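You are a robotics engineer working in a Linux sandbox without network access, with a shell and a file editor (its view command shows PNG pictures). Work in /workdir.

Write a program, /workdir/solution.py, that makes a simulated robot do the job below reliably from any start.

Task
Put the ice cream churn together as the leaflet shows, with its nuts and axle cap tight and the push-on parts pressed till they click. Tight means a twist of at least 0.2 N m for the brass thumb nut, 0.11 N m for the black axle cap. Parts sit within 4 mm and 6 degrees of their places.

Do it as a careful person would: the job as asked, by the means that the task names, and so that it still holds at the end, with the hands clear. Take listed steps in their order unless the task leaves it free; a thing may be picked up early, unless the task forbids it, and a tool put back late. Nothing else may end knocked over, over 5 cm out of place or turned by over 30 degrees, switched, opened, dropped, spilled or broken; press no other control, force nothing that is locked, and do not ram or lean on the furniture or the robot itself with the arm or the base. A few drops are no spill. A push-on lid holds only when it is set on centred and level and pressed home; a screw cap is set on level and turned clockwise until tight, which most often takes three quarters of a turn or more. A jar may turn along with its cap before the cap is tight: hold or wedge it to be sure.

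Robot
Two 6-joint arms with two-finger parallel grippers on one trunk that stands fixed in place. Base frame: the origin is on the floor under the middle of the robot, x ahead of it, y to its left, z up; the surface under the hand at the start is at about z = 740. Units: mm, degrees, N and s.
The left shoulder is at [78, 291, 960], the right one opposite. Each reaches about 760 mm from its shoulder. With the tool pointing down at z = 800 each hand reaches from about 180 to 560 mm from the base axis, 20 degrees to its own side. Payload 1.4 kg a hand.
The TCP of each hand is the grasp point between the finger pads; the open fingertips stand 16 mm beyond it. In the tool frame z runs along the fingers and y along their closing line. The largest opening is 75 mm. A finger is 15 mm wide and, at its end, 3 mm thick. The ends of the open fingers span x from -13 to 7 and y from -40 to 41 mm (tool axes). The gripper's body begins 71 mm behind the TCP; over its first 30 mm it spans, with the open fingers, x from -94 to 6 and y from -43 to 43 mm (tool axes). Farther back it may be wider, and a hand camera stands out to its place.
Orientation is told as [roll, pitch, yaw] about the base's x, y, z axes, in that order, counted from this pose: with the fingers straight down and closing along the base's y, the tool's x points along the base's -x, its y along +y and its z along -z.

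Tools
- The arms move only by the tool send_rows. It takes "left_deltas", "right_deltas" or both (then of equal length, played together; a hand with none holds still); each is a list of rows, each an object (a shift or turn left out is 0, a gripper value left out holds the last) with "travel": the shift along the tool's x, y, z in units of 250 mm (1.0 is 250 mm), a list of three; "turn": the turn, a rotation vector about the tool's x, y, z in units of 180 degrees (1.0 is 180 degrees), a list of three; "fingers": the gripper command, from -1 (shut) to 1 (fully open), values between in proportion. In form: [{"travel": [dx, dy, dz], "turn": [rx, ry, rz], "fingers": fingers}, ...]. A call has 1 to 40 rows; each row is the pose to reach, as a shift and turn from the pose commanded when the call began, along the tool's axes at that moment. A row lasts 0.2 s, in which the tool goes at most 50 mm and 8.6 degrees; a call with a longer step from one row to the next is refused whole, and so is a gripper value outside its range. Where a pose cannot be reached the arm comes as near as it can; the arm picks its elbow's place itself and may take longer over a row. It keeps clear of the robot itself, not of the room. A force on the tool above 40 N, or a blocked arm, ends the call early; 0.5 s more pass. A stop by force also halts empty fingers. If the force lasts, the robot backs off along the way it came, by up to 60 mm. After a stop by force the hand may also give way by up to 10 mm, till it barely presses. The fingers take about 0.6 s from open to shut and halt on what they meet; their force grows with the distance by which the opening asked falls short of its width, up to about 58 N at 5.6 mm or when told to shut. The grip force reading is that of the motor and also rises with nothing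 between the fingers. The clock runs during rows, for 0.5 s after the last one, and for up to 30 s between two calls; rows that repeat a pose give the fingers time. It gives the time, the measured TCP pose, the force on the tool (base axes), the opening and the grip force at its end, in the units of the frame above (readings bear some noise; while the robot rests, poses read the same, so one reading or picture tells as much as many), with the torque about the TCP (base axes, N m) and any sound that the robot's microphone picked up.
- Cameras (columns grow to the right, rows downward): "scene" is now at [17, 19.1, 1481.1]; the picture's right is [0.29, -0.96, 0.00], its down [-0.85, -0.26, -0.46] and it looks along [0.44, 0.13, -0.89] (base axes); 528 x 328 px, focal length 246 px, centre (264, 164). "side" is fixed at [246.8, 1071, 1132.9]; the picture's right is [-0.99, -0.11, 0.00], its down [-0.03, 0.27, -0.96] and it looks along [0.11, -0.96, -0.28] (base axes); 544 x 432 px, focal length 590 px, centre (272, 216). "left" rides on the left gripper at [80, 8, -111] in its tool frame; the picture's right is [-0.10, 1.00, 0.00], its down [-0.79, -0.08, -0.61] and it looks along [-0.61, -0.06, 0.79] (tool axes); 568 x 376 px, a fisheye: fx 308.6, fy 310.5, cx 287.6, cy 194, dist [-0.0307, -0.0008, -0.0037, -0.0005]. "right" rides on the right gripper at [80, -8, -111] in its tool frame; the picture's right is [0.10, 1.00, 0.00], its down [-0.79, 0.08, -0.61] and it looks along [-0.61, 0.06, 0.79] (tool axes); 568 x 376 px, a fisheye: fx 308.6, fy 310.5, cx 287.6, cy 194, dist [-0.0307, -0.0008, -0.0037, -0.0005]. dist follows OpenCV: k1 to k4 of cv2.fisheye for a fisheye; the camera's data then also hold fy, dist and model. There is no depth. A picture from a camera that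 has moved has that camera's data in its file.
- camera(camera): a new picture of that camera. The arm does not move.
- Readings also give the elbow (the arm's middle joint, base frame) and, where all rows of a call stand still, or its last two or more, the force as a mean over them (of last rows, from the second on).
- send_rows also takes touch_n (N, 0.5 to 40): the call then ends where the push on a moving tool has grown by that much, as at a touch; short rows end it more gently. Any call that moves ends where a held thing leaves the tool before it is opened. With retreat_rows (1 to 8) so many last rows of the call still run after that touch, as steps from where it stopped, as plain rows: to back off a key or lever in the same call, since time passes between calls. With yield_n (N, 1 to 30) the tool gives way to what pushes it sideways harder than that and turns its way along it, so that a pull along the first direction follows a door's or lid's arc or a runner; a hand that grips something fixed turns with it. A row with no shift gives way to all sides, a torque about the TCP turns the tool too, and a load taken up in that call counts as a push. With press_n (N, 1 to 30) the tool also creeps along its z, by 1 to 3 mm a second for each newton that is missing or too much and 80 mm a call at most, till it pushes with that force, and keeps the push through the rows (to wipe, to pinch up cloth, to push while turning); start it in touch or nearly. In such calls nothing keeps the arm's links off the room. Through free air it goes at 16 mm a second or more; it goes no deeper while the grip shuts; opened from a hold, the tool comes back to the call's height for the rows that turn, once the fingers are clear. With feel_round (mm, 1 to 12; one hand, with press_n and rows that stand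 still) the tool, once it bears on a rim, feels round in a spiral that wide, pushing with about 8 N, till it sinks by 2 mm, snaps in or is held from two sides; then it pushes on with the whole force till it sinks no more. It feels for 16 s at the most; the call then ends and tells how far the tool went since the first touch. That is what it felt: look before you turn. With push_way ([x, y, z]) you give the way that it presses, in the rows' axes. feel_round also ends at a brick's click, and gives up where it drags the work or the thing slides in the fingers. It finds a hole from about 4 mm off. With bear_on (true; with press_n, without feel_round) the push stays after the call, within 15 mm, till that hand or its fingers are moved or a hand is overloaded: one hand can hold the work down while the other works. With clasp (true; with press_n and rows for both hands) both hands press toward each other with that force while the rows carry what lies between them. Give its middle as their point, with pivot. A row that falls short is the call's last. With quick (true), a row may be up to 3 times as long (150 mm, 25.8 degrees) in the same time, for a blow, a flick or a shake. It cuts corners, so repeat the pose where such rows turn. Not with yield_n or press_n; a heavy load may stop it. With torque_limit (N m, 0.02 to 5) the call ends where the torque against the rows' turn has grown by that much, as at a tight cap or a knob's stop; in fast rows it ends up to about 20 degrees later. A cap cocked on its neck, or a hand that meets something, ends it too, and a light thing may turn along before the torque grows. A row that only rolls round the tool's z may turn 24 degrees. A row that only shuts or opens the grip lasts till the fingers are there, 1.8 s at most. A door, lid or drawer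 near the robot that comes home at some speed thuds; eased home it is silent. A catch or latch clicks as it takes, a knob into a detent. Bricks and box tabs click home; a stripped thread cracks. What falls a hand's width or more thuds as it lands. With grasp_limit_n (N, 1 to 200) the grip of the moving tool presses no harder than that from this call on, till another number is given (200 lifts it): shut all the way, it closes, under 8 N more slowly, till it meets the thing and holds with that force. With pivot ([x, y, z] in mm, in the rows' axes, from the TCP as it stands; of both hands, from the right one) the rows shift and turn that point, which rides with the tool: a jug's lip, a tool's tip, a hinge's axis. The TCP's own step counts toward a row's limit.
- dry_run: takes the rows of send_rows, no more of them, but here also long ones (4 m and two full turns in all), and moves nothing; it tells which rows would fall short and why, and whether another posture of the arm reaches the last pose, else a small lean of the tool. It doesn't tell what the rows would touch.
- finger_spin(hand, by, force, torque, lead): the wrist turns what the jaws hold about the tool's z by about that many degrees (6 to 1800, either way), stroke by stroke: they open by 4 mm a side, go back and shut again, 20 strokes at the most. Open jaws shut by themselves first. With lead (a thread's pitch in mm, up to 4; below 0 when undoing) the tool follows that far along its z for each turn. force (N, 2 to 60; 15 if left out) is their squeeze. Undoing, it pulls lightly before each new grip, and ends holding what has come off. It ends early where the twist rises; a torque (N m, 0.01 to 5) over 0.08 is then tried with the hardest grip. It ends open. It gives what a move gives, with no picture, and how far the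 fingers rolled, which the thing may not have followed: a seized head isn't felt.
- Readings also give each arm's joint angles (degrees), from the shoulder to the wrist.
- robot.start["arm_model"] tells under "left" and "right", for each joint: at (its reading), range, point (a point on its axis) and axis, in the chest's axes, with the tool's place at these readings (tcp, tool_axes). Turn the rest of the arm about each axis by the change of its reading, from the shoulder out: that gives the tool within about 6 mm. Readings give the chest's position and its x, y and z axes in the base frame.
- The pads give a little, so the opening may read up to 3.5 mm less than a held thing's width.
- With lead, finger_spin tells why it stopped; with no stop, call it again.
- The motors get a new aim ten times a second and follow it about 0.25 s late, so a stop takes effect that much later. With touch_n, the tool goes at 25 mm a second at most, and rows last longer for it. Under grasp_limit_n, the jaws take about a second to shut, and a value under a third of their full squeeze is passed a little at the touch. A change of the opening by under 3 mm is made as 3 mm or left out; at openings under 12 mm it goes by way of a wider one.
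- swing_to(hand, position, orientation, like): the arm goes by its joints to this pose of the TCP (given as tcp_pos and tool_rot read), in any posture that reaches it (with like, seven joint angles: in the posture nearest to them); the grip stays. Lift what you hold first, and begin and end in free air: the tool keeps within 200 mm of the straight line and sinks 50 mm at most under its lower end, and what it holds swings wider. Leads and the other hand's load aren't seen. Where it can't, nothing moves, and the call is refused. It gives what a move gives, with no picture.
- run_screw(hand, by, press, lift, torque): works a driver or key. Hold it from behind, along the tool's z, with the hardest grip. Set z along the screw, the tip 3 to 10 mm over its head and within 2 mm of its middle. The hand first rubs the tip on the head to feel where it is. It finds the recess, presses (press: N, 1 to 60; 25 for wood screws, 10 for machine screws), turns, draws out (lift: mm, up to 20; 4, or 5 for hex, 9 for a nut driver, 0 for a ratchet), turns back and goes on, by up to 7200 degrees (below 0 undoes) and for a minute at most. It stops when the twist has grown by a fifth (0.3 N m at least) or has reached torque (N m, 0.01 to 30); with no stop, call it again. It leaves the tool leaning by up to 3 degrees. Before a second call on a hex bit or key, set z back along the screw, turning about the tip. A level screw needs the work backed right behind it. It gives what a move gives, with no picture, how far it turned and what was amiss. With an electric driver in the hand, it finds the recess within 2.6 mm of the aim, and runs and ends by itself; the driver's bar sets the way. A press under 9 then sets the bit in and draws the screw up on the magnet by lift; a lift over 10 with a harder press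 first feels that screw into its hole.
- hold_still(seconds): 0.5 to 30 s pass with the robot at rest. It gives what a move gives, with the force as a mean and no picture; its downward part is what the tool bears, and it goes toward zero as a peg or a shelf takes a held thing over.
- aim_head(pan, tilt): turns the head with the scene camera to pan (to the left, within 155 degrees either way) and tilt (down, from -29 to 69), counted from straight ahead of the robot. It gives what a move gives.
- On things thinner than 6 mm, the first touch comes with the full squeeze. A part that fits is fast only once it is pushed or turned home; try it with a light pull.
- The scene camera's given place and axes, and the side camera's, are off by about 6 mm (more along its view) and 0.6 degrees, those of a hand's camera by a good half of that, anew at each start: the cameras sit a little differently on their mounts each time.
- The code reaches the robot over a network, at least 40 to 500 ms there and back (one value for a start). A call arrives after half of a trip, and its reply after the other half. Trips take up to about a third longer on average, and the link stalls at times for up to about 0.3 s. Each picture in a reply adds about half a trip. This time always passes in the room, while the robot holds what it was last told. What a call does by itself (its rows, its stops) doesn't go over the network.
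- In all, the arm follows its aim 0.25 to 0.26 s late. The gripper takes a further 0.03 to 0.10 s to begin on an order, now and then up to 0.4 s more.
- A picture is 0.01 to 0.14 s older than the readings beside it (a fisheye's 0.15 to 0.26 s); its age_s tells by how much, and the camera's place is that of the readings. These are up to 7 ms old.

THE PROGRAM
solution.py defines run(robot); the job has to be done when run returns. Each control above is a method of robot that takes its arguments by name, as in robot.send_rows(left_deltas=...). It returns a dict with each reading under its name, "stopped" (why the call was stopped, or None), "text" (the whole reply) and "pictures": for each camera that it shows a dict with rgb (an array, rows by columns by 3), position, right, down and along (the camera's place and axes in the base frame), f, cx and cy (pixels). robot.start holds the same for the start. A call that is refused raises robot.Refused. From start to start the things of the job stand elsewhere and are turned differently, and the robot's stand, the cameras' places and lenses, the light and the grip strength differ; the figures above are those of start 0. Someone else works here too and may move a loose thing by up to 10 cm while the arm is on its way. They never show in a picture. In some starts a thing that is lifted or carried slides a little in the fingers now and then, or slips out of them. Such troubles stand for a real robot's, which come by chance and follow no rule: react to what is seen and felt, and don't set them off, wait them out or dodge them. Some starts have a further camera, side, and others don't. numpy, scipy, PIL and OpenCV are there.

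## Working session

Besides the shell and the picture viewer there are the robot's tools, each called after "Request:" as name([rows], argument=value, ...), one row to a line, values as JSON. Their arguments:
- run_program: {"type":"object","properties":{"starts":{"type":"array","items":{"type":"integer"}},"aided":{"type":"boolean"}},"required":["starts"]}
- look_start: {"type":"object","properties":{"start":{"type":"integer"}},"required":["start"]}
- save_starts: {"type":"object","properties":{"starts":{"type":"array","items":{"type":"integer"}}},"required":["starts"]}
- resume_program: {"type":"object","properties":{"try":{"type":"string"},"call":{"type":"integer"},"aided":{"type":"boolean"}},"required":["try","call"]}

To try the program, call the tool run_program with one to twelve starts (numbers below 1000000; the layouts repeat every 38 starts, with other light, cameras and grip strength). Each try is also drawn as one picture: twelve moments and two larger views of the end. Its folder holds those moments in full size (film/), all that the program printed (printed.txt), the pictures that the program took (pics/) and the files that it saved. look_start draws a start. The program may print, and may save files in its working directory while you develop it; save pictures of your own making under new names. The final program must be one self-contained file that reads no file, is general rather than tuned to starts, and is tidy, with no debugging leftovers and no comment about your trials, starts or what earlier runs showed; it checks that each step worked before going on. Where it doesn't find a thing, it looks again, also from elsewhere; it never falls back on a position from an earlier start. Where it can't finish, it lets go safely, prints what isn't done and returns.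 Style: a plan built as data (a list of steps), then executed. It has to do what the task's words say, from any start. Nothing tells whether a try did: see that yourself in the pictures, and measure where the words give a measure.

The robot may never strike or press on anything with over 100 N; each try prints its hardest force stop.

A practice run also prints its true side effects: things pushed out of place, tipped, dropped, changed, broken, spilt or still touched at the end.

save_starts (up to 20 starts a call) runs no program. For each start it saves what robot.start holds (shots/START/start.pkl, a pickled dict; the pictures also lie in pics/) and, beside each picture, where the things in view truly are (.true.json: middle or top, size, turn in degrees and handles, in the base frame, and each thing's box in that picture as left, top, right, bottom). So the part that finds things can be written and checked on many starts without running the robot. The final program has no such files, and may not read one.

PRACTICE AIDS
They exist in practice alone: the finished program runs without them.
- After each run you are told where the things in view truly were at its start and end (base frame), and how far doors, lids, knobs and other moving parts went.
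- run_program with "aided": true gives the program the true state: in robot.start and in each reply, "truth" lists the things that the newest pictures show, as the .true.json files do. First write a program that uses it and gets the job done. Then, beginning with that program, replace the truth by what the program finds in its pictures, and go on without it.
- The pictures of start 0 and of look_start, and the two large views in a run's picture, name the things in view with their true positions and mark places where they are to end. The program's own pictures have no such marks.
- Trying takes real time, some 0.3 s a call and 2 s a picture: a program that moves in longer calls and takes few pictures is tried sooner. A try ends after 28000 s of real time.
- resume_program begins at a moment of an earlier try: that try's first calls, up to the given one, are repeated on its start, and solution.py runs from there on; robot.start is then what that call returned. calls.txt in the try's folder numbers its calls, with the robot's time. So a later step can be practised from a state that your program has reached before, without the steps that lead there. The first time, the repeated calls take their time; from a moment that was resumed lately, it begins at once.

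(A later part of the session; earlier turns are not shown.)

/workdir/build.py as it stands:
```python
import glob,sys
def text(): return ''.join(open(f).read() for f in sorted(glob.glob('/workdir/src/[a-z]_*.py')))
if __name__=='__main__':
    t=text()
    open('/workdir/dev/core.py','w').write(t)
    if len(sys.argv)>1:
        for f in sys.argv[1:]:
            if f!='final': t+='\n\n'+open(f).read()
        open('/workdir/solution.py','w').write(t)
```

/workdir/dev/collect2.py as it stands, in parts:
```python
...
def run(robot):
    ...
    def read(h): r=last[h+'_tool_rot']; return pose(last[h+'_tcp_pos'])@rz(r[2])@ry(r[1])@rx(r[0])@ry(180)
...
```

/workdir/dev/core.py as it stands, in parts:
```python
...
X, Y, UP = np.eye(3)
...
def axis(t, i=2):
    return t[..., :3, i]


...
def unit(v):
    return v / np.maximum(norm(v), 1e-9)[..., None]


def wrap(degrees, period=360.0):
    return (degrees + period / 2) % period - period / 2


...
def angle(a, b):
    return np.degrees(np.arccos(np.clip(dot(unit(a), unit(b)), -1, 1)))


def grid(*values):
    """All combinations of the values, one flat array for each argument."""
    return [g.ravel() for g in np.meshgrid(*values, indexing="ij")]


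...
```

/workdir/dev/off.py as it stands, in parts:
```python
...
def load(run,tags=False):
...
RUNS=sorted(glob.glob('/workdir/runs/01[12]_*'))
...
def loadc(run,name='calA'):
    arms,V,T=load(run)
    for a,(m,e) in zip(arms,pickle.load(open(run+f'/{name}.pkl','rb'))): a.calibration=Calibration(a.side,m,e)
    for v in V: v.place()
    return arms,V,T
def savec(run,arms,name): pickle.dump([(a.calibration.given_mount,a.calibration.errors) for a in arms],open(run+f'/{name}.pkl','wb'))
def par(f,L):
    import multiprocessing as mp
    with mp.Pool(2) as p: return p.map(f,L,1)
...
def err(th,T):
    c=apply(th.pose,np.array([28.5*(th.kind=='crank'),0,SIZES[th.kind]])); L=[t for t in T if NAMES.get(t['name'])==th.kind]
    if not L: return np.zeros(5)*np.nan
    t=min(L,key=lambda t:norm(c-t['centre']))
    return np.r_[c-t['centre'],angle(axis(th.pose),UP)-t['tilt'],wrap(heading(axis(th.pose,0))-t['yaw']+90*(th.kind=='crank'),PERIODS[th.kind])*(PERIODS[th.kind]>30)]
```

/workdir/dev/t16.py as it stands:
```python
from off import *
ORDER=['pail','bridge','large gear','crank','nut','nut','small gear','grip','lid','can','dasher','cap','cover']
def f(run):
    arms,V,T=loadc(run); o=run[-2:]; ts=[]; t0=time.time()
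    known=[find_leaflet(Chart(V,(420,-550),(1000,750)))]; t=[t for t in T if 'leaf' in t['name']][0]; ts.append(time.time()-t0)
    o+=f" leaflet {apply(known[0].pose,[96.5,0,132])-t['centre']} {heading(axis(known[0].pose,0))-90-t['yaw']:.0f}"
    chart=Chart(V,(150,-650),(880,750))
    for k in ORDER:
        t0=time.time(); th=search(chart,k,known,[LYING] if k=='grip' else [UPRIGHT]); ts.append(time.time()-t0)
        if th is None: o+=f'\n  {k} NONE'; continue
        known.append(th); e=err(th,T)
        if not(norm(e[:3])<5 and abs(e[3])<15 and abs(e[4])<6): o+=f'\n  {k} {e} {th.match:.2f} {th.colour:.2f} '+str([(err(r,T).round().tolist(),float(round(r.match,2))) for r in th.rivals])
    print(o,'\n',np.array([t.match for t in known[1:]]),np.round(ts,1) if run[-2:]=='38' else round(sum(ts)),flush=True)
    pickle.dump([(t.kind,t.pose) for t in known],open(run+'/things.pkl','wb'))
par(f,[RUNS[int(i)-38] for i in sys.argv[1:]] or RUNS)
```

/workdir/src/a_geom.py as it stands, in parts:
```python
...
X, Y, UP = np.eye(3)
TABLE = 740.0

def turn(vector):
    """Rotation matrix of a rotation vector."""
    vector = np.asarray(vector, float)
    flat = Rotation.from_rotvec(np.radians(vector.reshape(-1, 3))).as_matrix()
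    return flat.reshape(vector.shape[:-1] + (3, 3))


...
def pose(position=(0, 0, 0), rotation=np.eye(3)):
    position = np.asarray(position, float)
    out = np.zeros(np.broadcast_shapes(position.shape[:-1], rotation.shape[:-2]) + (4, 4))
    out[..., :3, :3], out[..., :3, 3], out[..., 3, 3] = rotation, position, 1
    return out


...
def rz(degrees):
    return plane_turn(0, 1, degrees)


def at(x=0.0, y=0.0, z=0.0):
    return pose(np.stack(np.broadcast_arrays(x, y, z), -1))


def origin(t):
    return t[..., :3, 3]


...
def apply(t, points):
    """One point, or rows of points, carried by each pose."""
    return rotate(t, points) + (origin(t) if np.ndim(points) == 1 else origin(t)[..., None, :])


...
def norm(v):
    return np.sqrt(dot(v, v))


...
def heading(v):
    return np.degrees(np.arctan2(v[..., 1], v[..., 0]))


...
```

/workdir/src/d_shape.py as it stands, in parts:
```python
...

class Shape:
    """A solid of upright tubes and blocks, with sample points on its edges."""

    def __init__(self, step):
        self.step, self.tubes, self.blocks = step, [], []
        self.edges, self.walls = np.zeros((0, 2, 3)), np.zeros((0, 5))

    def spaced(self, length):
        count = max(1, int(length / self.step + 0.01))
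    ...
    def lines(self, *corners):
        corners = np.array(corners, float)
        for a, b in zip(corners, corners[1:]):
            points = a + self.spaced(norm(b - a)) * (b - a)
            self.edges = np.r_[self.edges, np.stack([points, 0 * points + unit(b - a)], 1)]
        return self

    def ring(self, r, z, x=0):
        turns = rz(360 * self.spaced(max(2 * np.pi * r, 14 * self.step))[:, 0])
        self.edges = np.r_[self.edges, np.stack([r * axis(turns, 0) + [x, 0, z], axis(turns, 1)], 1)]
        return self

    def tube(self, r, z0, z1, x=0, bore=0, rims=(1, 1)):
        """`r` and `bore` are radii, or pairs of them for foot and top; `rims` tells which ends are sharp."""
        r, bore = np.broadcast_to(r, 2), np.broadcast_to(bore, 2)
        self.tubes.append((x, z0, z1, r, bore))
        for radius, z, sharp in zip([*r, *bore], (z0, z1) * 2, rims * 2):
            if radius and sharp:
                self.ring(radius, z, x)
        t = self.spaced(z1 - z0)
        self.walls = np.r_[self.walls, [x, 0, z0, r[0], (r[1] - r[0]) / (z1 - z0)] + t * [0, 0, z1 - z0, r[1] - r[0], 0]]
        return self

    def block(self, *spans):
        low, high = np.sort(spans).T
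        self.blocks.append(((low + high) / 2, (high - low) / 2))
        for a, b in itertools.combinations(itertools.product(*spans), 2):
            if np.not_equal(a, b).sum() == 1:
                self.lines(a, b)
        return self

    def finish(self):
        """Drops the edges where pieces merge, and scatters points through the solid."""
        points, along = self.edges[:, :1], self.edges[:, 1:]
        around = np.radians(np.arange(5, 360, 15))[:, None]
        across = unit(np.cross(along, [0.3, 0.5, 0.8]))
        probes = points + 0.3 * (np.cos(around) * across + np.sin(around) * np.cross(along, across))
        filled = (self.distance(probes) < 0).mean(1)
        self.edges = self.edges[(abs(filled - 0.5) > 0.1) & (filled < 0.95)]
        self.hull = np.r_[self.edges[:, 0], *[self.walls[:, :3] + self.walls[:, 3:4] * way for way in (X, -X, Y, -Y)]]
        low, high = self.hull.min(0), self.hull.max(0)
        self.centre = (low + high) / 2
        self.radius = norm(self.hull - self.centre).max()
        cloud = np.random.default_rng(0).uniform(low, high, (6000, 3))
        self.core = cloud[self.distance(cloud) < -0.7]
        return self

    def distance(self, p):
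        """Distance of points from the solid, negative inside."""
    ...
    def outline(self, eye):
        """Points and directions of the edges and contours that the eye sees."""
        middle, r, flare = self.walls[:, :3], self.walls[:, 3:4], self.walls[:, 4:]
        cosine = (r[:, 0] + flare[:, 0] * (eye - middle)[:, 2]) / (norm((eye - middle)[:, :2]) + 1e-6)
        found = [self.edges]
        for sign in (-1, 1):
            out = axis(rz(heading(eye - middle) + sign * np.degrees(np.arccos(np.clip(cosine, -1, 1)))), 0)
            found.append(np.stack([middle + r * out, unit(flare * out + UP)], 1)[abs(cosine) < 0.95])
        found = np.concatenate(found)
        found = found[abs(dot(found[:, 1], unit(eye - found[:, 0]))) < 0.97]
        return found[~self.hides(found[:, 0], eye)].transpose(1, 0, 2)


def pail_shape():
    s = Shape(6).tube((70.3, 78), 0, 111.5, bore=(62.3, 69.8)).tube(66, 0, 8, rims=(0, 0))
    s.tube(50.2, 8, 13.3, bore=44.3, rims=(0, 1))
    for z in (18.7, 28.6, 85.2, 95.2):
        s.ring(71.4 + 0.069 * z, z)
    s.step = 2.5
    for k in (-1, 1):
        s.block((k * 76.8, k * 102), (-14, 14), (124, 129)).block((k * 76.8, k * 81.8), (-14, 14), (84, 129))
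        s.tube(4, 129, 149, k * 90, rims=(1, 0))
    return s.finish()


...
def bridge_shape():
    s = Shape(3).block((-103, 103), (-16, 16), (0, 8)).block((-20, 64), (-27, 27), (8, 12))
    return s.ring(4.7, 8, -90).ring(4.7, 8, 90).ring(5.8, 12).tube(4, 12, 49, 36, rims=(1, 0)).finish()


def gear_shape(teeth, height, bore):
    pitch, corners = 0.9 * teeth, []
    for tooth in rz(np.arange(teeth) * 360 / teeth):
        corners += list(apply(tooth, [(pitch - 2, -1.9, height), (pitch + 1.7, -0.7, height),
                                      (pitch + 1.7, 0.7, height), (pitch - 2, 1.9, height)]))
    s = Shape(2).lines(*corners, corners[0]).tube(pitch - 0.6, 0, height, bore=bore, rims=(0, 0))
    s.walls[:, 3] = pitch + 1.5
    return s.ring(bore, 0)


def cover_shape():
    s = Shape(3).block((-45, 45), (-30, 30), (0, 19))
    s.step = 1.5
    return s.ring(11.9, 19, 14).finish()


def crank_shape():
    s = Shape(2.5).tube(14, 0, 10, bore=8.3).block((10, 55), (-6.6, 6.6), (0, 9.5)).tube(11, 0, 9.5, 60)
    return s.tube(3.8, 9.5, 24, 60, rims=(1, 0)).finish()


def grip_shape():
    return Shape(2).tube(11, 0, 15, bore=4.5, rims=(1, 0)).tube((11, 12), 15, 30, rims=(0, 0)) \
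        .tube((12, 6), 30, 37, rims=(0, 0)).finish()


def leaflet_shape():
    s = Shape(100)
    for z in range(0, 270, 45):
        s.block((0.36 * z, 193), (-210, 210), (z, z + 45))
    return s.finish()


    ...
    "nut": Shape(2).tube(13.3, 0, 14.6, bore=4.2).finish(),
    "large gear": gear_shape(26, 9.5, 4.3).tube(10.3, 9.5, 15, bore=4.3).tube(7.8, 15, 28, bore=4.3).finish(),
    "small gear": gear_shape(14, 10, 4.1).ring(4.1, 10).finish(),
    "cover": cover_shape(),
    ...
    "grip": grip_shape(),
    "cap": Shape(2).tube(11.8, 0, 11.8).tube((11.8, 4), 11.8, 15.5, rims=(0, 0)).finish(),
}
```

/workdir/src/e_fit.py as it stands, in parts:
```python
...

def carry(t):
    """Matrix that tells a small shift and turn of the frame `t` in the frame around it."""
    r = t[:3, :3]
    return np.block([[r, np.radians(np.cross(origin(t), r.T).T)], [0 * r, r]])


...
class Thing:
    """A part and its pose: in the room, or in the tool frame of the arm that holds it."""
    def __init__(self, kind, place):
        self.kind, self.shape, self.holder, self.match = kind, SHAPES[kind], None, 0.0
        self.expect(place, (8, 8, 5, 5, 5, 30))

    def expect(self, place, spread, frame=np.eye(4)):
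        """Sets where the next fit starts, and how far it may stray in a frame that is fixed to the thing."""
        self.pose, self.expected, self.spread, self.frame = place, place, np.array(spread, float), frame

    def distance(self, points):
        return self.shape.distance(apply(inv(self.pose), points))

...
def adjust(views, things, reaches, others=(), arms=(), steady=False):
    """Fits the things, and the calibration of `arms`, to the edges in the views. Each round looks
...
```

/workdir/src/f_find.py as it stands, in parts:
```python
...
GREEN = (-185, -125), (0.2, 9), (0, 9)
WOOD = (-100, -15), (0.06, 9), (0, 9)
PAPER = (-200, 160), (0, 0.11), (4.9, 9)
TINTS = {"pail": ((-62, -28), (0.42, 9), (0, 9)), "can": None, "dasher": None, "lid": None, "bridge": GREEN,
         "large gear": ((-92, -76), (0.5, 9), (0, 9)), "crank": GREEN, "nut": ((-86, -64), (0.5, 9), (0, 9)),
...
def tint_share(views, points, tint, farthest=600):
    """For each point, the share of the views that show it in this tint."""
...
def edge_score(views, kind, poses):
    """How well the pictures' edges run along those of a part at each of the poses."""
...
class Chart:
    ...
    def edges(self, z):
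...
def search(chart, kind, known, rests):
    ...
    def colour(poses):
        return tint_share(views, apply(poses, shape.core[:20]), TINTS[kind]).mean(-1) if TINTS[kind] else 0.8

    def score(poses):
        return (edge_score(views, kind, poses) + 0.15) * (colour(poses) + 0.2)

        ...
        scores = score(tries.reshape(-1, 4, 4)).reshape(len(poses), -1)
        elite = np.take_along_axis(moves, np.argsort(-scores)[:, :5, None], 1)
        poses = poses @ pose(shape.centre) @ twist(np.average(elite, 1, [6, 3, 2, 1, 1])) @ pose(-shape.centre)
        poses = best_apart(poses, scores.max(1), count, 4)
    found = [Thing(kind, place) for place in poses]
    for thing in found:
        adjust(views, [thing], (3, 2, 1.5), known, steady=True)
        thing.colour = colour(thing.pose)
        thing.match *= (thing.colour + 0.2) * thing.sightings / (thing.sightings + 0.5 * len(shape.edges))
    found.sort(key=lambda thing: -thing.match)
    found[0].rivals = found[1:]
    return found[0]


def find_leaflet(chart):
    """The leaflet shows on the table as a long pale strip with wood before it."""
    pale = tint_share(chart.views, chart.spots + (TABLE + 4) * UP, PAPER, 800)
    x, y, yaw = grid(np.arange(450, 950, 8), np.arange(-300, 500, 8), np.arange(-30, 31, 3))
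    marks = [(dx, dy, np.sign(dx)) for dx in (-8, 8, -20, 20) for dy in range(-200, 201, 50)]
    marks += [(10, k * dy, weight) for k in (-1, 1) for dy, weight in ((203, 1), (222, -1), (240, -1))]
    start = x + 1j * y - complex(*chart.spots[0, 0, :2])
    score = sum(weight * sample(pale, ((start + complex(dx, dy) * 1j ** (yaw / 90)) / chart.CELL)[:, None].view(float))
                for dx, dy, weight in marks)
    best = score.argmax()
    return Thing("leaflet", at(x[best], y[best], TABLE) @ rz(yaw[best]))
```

```bash
cd /workdir && python3 - <<'E'
s=open('/workdir/src/d_shape.py').read()
s=s.replace("self.edges, self.walls = np.zeros((0, 2, 3)), np.zeros((0, 5))","self.edges, self.soft_edges, self.walls = np.zeros((0, 2, 3)), np.zeros((0, 2, 3)), np.zeros((0, 5))")
s=s.replace('''    def ring(self, r, z, x=0):
''','''    def ring(self, r, z, x=0, rim=SHARP):
''').replace('''        self.edges = np.r_[self.edges, np.stack([r * axis(turns, 0) + [x, 0, z], axis(turns, 1)], 1)]
''','''        points = np.stack([r * axis(turns, 0) + [x, 0, z], axis(turns, 1)], 1)
        if rim == SHARP:
            self.edges = np.r_[self.edges, points]
        elif rim == SOFT:
            self.soft_edges = np.r_[self.soft_edges, points]
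''')
s=s.replace('''class Shape:''','''# A sharp rim shows from all sides, a soft one only against what lies behind it.
NONE, SHARP, SOFT = range(3)


class Shape:''')
s=s.replace("rims=(1, 1)","rims=(SHARP, SHARP)").replace('; `rims` tells which ends are sharp.','.').replace('''sharp in zip([*r, *bore], (z0, z1) * 2, rims * 2):
            if radius and sharp:
                self.ring(radius, z, x)''','''rim in zip([*r, *bore], (z0, z1) * 2, rims * 2):
            if radius:
                self.ring(radius, z, x, rim)''')
s=s.replace("        found = [self.edges]\n","        soft = self.soft_edges[:, 0]\n        found = [self.edges, self.soft_edges[self.distance(soft + unit(soft - eye)) > 0.01]]\n")
s=s.replace("np.r_[self.edges[:, 0], *[","np.r_[self.edges[:, 0], self.soft_edges[:, 0],\n                          *[")
s=s.replace("k * 90, rims=(1, 0)","k * 90, rims=(SHARP, NONE)").replace("36, rims=(1, 0)","36, rims=(SHARP, NONE)").replace("60, rims=(1, 0)","60, rims=(SHARP, NONE)").replace("rims=(0, 1)","rims=(NONE, SHARP)")
a=s.index("def grip_shape"); b=s.index("def leaflet_shape")
s=s[:a]+'''def grip_shape():
    s = Shape(2).tube(11, 0, 15, bore=4.5, rims=(SHARP, NONE)).tube((11, 12), 15, 30, rims=(NONE, SOFT))
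    return s.tube((12, 8), 30, 36, rims=(NONE, SOFT)).tube((8, 1), 36, 38, rims=(NONE, NONE)).finish()


'''+s[b:]
s=s.replace("tube(11.8, 0, 11.8).tube((11.8, 4), 11.8, 15.5, rims=(0, 0))","tube(11.8, 0, 11.8, rims=(SOFT, SOFT)).tube((11.8, 4), 11.8, 15.5, rims=(NONE, SOFT))").replace("rims=(0, 0)","rims=(NONE, NONE)")
s=s.replace('''        s.tube(4, 129, 149, k * 90, rims=(SHARP, NONE))
    return s.finish()''','''        s.tube(4, 129, 149, k * 90, rims=(SHARP, NONE))
    s.finish().core = np.c_[*grid((-98, -82, 82, 98), (-10, -7, 7, 10), 127)]
    return s''')
open('/workdir/src/d_shape.py','w').write(s)
s=open('/workdir/src/f_find.py').read()
s=s.replace('"pail": ((-62, -28), (0.42, 9), (0, 9))','"pail": GREEN')
s=s.replace('''        return (edge_score(views, kind, poses) + 0.15) * (colour(poses) + 0.2)''','''        askew = wrap(angle(axis(poses), UP), 90) / 45
        return (edge_score(views, kind, poses) + 0.15) * (colour(poses) + 0.2) * (1 - 0.4 * askew ** 2)''')
s=s.replace("0.5 * len(shape.edges))","0.5 * len(shape.hull))")
open('/workdir/src/f_find.py','w').write(s)
E
python3 build.py; cd dev; time python3 t16.py 2>&1 | tail -80
```

```text
38 leaflet [ 327.5 -476.    -1. ] -11
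  large gear [ 2.87 -3.78 -4.14 10.43 -0.  ] 0.17 0.73 [([3.0, -4.0, -5.0, 11.0, -0.0], 0.16), ([-17.0, -98.0, -10.0, 4.0, -0.0], 0.04), ([231.0, -164.0, -14.0, 10.0, 0.0], 0.02)]
  cover [   0.65   -1.77   -1.66    1.18 -179.48] 0.30 0.80 [([1.0, -2.0, -2.0, 1.0, 0.0], 0.3), ([352.0, 275.0, -0.0, 4.0, -72.0], 0.2), ([349.0, 155.0, 8.0, 11.0, 11.0], 0.19)] 
 [0.34 0.4  0.17 0.41 0.38 0.34 0.26 0.27 0.34 0.33 0.32 0.53 0.3 ] [0.4 2.  1.1 0.8 1.  0.4 0.4 0.4 0.9 0.3 0.5 1.1 0.5 0.7]
39 leaflet [-5.61 -1.06 -1.  ] 1
  nut [  0.45  -3.51  -1.56 -20.41  -0.  ] 0.32 0.90 [([20.0, -132.0, -5.0, 1.0, -0.0], 0.07), ([48.0, -76.0, -9.0, 12.0, -0.0], 0.04), ([48.0, -76.0, -10.0, 12.0, 0.0], 0.04)]
  cover [   0.11   -1.     -2.56    0.9  -179.75] 0.31 0.80 [([0.0, -1.0, -2.0, 1.0, 0.0], 0.31), ([3.0, -12.0, -3.0, 4.0, 1.0], 0.2), ([3.0, -11.0, -5.0, 9.0, -178.0], 0.19)] 
 [0.41 0.43 0.29 0.43 0.42 0.32 0.27 0.4  0.41 0.29 0.35 0.49 0.31] 11
40 leaflet [ 2.5 -4.  -1. ] 1
  small gear [ 1.52 -8.59 -2.29 37.01  0.  ] 0.13 0.73 [([-2.0, -9.0, -5.0, 14.0, -0.0], 0.12), ([58.0, 440.0, 2.0, 5.0, 0.0], 0.03), ([74.0, 454.0, 0.0, 10.0, -0.0], 0.02)] 
 [0.41 0.39 0.27 0.42 0.43 0.33 0.13 0.4  0.42 0.31 0.28 0.54 0.32] 11
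41 leaflet [-3.63  4.95 -1.  ] 0 
 [0.46 0.43 0.25 0.42 0.43 0.34 0.3  0.35 0.46 0.32 0.32 0.44 0.29] 11
44 leaflet [-4.5 -1.  -1. ] -1
  bridge [ 3.93  1.38 -5.01  1.89 -0.99] 0.42 0.91 [([6.0, 2.0, -6.0, -4.0, -1.0], 0.35), ([11.0, -40.0, -1.0, 1.0, 179.0], 0.28), ([5.0, 20.0, -9.0, -11.0, -2.0], 0.2)]
  can [ 4.08 -0.61 -3.96  0.89 -0.  ] 0.33 0.80 [([-101.0, -392.0, 0.0, 3.0, -0.0], 0.1), ([102.0, -534.0, -8.0, 2.0, -0.0], 0.09), ([-84.0, -325.0, 2.0, 2.0, -0.0], 0.07)] 
 [0.42 0.42 0.23 0.41 0.43 0.36 0.19 0.43 0.44 0.33 0.35 0.42 0.24] 11
43 leaflet [ 0.5 -1.  -1. ] 1 
 [0.52 0.46 0.34 0.43 0.49 0.45 0.36 0.49 0.46 0.41 0.36 0.47 0.34] 11
45 leaflet [ 0.37  0.95 -1.  ] 1 
 [0.42 0.47 0.27 0.42 0.36 0.36 0.29 0.42 0.41 0.36 0.38 0.45 0.25] 11
47 leaflet [-1.69 -2.9  -1.  ] 0 
 [0.37 0.43 0.3  0.5  0.47 0.45 0.3  0.37 0.41 0.25 0.3  0.66 0.36] 12
48 leaflet [ 0.5  4.  -1. ] 0
  large gear [ 1.16 -1.04 -4.91  2.29  0.  ] 0.26 0.88 [([1.0, -1.0, -5.0, 2.0, 0.0], 0.26), ([-136.0, 43.0, -10.0, 15.0, -0.0], 0.05), ([-136.0, 42.0, -8.0, 13.0, -0.0], 0.04)] 
 [0.47 0.46 0.26 0.38 0.4  0.31 0.21 0.41 0.52 0.46 0.37 0.44 0.31] 12
49 leaflet [-5.63 -5.05 -1.  ] -1
  cover [  0.83  -0.75  -2.22   1.06 179.89] 0.33 0.80 [([1.0, -1.0, -2.0, 1.0, -0.0], 0.32), ([-96.0, 102.0, -12.0, 6.0, 1.0], 0.21), ([123.0, 106.0, -5.0, 7.0, 179.0], 0.16)] 
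 [0.43 0.4  0.28 0.44 0.45 0.4  0.28 0.42 0.36 0.33 0.29 0.6  0.33] 13
50 leaflet [ 4.37  1.95 -1.  ] -1
  nut [  1.86  -0.09  -3.01 -17.47   0.  ] 0.30 0.80 [([2.0, 0.0, -2.0, -12.0, 0.0], 0.29), ([-40.0, 52.0, -4.0, 2.0, -0.0], 0.07), ([-40.0, 51.0, -4.0, 7.0, 0.0], 0.07)]
  grip [ -0.59   2.45   7.19 -10.75  -0.  ] 0.32 0.92 [([-1.0, 3.0, 8.0, -13.0, 0.0], 0.32), ([-1.0, 3.0, 8.0, -12.0, 0.0], 0.32), ([-1.0, 3.0, 7.0, -10.0, -0.0], 0.31)]
  cover [  2.88   1.53  -2.74   1.43 179.73] 0.26 0.80 [([3.0, 2.0, -2.0, 1.0, -0.0], 0.26), ([-95.0, 599.0, -7.0, 16.0, -180.0], 0.24), ([-94.0, 597.0, -4.0, 16.0, -4.0], 0.18)] 
 [0.35 0.44 0.26 0.37 0.45 0.3  0.24 0.32 0.53 0.4  0.33 0.39 0.26] 11
51 leaflet [-0.03 -1.91 -1.  ] 1
  bridge [ 3.36  1.27 -3.91 -0.26  0.08] 0.41 0.67 [([18.0, 42.0, -1.0, 0.0, -180.0], 0.21), ([5.0, 1.0, -6.0, -4.0, 180.0], 0.19), ([3.0, -10.0, 3.0, -2.0, 1.0], 0.17)]
  nut [  2.14   1.62  -0.25 -15.41   0.  ] 0.33 0.84 [([2.0, 2.0, -0.0, -15.0, 0.0], 0.33), ([-2.0, 79.0, -4.0, 6.0, -0.0], 0.06), ([149.0, -86.0, -6.0, 13.0, -0.0], 0.05)]
  lid [ 3.32  0.88 -3.84  0.09 -0.  ] 0.49 0.80 [([97.0, -546.0, -8.0, 11.0, -0.0], 0.1), ([32.0, -701.0, -10.0, 8.0, -0.0], 0.1), ([83.0, -558.0, -0.0, 6.0, 0.0], 0.08)]
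  can [ 4.59  0.6  -4.09  0.33 -0.  ] 0.39 0.80 [([-14.0, -376.0, 3.0, 2.0, -0.0], 0.11), ([-73.0, -403.0, -8.0, 5.0, 0.0], 0.09), ([-43.0, -349.0, 3.0, 3.0, -0.0], 0.07)] 
 [0.44 0.41 0.27 0.52 0.39 0.33 0.23 0.32 0.49 0.39 0.39 0.4  0.3 ] 12
multiprocessing.pool.RemoteTraceback: 
"""
Traceback (most recent call last):
  File "/workdir/dev/t16.py", line 5, in f
    known=[find_leaflet(Chart(V,(420,-550),(1000,750)))]; t=[t for t in T if 'leaf' in t['name']][0]; ts.append(time.time()-t0)
                                                            ~~~~~~~~~~~~~~~~~~~~~~~~~~~~~~~~~~~~~^^^
IndexError: list index out of range
"""

The above exception was the direct cause of the following exception:

Traceback (most recent call last):
  File "/workdir/dev/t16.py", line 15, in <module>
    par(f,[RUNS[int(i)-38] for i in sys.argv[1:]] or RUNS)
    ~~~^^^^^^^^^^^^^^^^^^^^^^^^^^^^^^^^^^^^^^^^^^^^^^^^^^^
  File "/workdir/dev/off.py", line 43, in par
    with mp.Pool(2) as p: return p.map(f,L,1)
                                 ~~~~~^^^^^^^
IndexError: list index out of range
real	1m11.141s
user	2m17.928s
sys	0m0.831s
```

```bash
cd /workdir && python3 - <<'E'
s=open('/workdir/src/d_shape.py').read()
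s=s.replace("return s.ring(4.7, 8, -90).ring(4.7, 8, 90).ring(5.8, 12).tube(4, 12, 49, 36, rims=(SHARP, NONE)).finish()","return s.tube(4, 12, 49, 36, rims=(SHARP, NONE)).finish().ring(4.7, 8, -90).ring(4.7, 8, 90).ring(5.8, 12)")
s=s.replace("s = Shape(3).block((-45, 45), (-30, 30), (0, 19))","s = Shape(3).block((-45, 45), (-30, 30), (0, 19)).finish()").replace("s.ring(11.9, 19, 14).finish()","s.ring(11.9, 19, 14)")
s=s.replace("def gear_shape(teeth, height, bore):","def gear_shape(teeth, height, bore, hubs=()):")
a=s.index("    s = Shape(2).lines(*corners"); b=s.index("def cover_shape")
s=s[:a]+'''    s = Shape(2).tube(pitch - 0.6, 0, height, bore=bore, rims=(NONE, NONE)).ring(bore, 0).ring(bore, height)
    s.walls[:, 3] = pitch + 1.5
    for r, z0, z1 in hubs:
        s.tube(r, z0, z1, bore=bore, rims=(NONE, SHARP))
    return s.finish().lines(*corners, corners[0])


'''+s[b:]
s=s.replace("gear_shape(26, 9.5, 4.3).tube(10.3, 9.5, 15, bore=4.3).tube(7.8, 15, 28, bore=4.3).finish()","gear_shape(26, 9.5, 4.3, [(10.3, 9.5, 15), (7.8, 15, 28)])").replace("gear_shape(14, 10, 4.1).ring(4.1, 10).finish()","gear_shape(14, 10, 4.1)")
open('/workdir/src/d_shape.py','w').write(s)
s=open('/workdir/src/f_find.py').read()
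s=s.replace('''    pale = tint_share(chart.views, chart.spots + (TABLE + 4) * UP, PAPER, 800)
''','''    pale = np.subtract(*[tint_share(chart.views, chart.spots + (TABLE + 4) * UP, tint, 800) for tint in (PAPER, WOOD)])
''').replace("WOOD = (-100, -15), (0.06, 9)","WOOD = (-100, -15), (0.11, 9)")
open('/workdir/src/f_find.py','w').write(s)
s=open('/workdir/src/e_fit.py').read()
s=s.replace('''    def distance(self, points):''','''    def expect_at_rest(self, spread):
        """Expects it flat on the table or on a board, if it nearly is."""
        up = self.pose[2, :3]
        flat = np.sign(up[2]) * UP if abs(up[2]) > 0.7 else unit(up * [1, 1, 0])
        place = self.pose @ pose(self.shape.centre, turn(np.degrees(np.cross(flat, up)))) @ pose(-self.shape.centre)
        foot = apply(place, self.shape.hull)[:, 2].min() if flat[2] < 1 else place[2, 3]
        drop = min(TABLE - foot, BOARD - foot, key=abs)
        if angle(up, flat) * self.shape.radius < 100 and abs(drop) < 6:
            self.expect(at(z=drop) @ place, (8, 8, spread, spread, spread, 30), pose(rotation=place[:3, :3].T))
        else:
            self.expect(self.pose, LOOSE)

    def distance(self, points):''').replace("self.expect(place, (8, 8, 5, 5, 5, 30))","self.expect(place, LOOSE)").replace('''def carry(t)''','''LOOSE = (8, 8, 5, 5, 5, 30)


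def carry(t)''')
open('/workdir/src/e_fit.py','w').write(s)
E
sed -i 's/^TABLE = 740.0/TABLE, BOARD = 740.0, 748.0/' src/a_geom.py; python3 build.py; cd dev; python3 - <<'E'
s=open('t16.py').read()
s=s.replace("t=[t for t in T if 'leaf' in t['name']][0]","t=[t for t in T if 'leaf' in t['name']] or T; t=t[0]")
s=s.replace("norm(e[:3])<5 and abs(e[3])<15","norm(e[:3])<8 and abs(e[3])<25")
open('t16.py','w').write(s)
E
python3 t16.py 2>&1 | grep -v '^ \['; cat > t17.py <<'E'
from off import *
def f(run):
    arms,V,T=loadc(run); th=[Thing(*x) for x in pickle.load(open(run+'/things.pkl','rb'))][1:]; t0=time.time(); e0=[a.calibration.errors for a in arms]
    p=th[0]; p0=p.pose; p.expect(at(*origin(p.pose)[:2],TABLE)@rz(heading(axis(p.pose,0))),(8,8,.3,.1,.1,30)); p.pose=p0
    adjust(V,th,(3,2,2),th,arms)
    for t in th[1:]: p0=t.pose; t.expect_at_rest(.5); t.pose=p0
    adjust(V,th,(2,1.5,1.5),th,arms)
    E=np.array([err(t,T) for t in th]); savec(run,arms,'calB'); pickle.dump(([(t.kind,t.pose) for t in th],[v.nudge for v in V]),open(run+'/thingsB.pkl','wb'))
    print(run[-2:],round(time.time()-t0),np.median(E,0),np.median(abs(E-np.median(E,0)),0),np.std([v.nudge for v in V],0),*[(a.calibration.errors-e)[9:12] for a,e in zip(arms,e0)]); return E,[t.match for t in th],[t.kind for t in th]
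R=par(f,RUNS); E=np.array([r[0] for r in R]); M=np.array([r[1] for r in R])
for i,k in enumerate(R[0][2]): print(k,np.median(E[:,i],0),np.percentile(abs(E[:,i]),80,0),abs(E[:,i]).max(0),M[:,i].min().round(2),M[:,i].mean().round(2))
E
python3 t17.py
```

```text
39 leaflet [-5.61 -1.06 -1.  ] 1 
38 leaflet [ 327.5 -468.    -1. ] -11 
41 leaflet [-3.63  4.95 -1.  ] 0 
40 leaflet [ 2.5 -4.  -1. ] 1 
42 leaflet [365.5 -40.   57. ] -83 
43 leaflet [ 0.5 -1.  -1. ] 1 
44 leaflet [-4.5 -1.  -1. ] -1 
45 leaflet [ 0.37  0.95 -1.  ] 1 
46 leaflet [348.37  18.95  57.  ] -271
  grip [-14.36  -2.55   8.67 -11.48  -0.  ] 0.13 0.77 [([-8.0, -4.0, 5.0, -4.0, -0.0], 0.1), ([-9.0, -4.0, 3.0, -13.0, 0.0], 0.1), ([-9.0, -3.0, 8.0, -1.0, 0.0], 0.05)] 
47 leaflet [-1.69 -2.9  -1.  ] 0 
48 leaflet [ 0.5  4.  -1. ] 0 
49 leaflet [-5.63 -5.05 -1.  ] -1 
50 leaflet [ 4.37  1.95 -1.  ] -1 
51 leaflet [-0.03 -1.91 -1.  ] 1 
38 2 [ 1.59 -1.34 -0.44  0.49  0.  ] [0.81 0.98 0.6  0.72 0.  ] [0.15 0.11 0.17 0.03 0.04 0.04] [ 0.3  -0.08  0.03] [ 0.08  0.01 -0.08]
40 2 [ 1.23 -1.21 -0.52  0.38  0.  ] [0.56 0.53 0.8  0.33 0.  ] [0.16 0.14 0.14 0.04 0.05 0.05] [0.53 0.14 0.04] [-0.2  -0.12 -0.11]
42 2 [ 0.8  -1.19  0.15  0.78  0.  ] [0.46 0.56 0.54 0.63 0.  ] [0.11 0.11 0.14 0.03 0.05 0.04] [-0.16  0.04  0.12] [-0.58  0.11 -0.  ]
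44 2 [ 0.91 -0.15 -0.13  0.87  0.  ] [1.28 0.95 0.81 0.74 0.  ] [0.18 0.11 0.15 0.03 0.06 0.04] [-0.32  0.08  0.06] [ 0.39 -0.18 -0.22]
46 2 [ 0.34  0.18 -0.05  0.36  0.  ] [0.93 0.72 0.6  0.25 0.  ] [0.11 0.12 0.16 0.04 0.05 0.05] [0.1  0.04 0.07] [ 0.3  -0.05 -0.09]
48 2 [ 0.59 -0.89 -0.17  0.35  0.  ] [0.6  0.94 0.56 0.2  0.  ] [0.12 0.12 0.17 0.03 0.03 0.05] [ 0.29  0.   -0.  ] [ 0.67 -0.05  0.04]
50 2 [ 1.56 -1.41 -0.24  0.27  0.  ] [0.5  0.48 0.58 0.2  0.  ] [0.16 0.14 0.18 0.04 0.06 0.04] [ 0.3  -0.    0.03] [0.46 0.03 0.09]
pail [ 0.74 -0.17  0.36  0.07 -0.2 ] [1.41 1.2  0.56 0.13 0.39] [1.97 1.52 0.82 0.36 0.61] 0.45 0.54
bridge [-0.02  0.97 -0.57  0.2  -0.04] [1.22 1.99 0.97 0.89 0.4 ] [3.14 3.46 2.1  1.43 0.84] 0.49 0.54
large gear [ 1.16 -1.24 -1.37  0.92  0.  ] [1.42 1.93 2.08 2.71 0.  ] [2.38 2.63 3.58 5.85 0.  ] 0.25 0.3
crank [ 1.47 -1.25  0.71  0.14  0.08] [1.94 1.73 0.86 0.26 0.5 ] [2.38 1.92 0.94 2.   0.76] 0.47 0.57
nut [ 0.64 -1.18  0.45  0.69  0.  ] [1.44 1.64 0.61 1.54 0.  ] [1.59 2.44 0.99 4.49 0.  ] 0.54 0.58
nut [ 0.98 -1.17 -0.02 -0.2   0.  ] [1.88 2.1  1.6  9.16 0.  ] [ 2.47  4.69  2.71 11.55  0.  ] 0.39 0.53
small gear [ 1.25 -1.77 -0.29  2.39  0.  ] [1.8  2.43 0.79 8.26 0.  ] [ 2.48  3.88  1.51 16.5   0.  ] 0.26 0.33
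grip [ 1.87 -1.27 -1.53 -1.    0.  ] [ 2.58  2.08  3.06 10.54  0.  ] [13.1   2.52 11.53 14.05  0.  ] 0.0 0.44
lid [ 0.23  1.   -0.14  0.36  0.  ] [1.92 1.99 0.25 0.46 0.  ] [3.36 3.49 0.74 1.21 0.  ] 0.44 0.58
can [ 1.04  1.48 -0.52  0.34  0.  ] [2.49 2.   0.89 0.47 0.  ] [4.78 3.07 1.35 1.33 0.  ] 0.36 0.46
dasher [0.84 0.91 0.79 0.39 0.01] [2.23 1.42 0.94 0.78 0.26] [3.31 3.19 2.02 4.2  0.69] 0.37 0.42
cap [ 1.02 -1.63 -0.26 10.13  0.  ] [ 1.95  1.89  0.45 12.22  0.  ] [ 2.6   2.73  0.55 14.87  0.  ] 0.6 0.7
cover [ 1.26 -1.41 -1.01  0.93  0.13] [1.69 2.01 1.15 1.17 0.33] [2.32 2.64 1.44 2.53 0.55] 0.37 0.43
```

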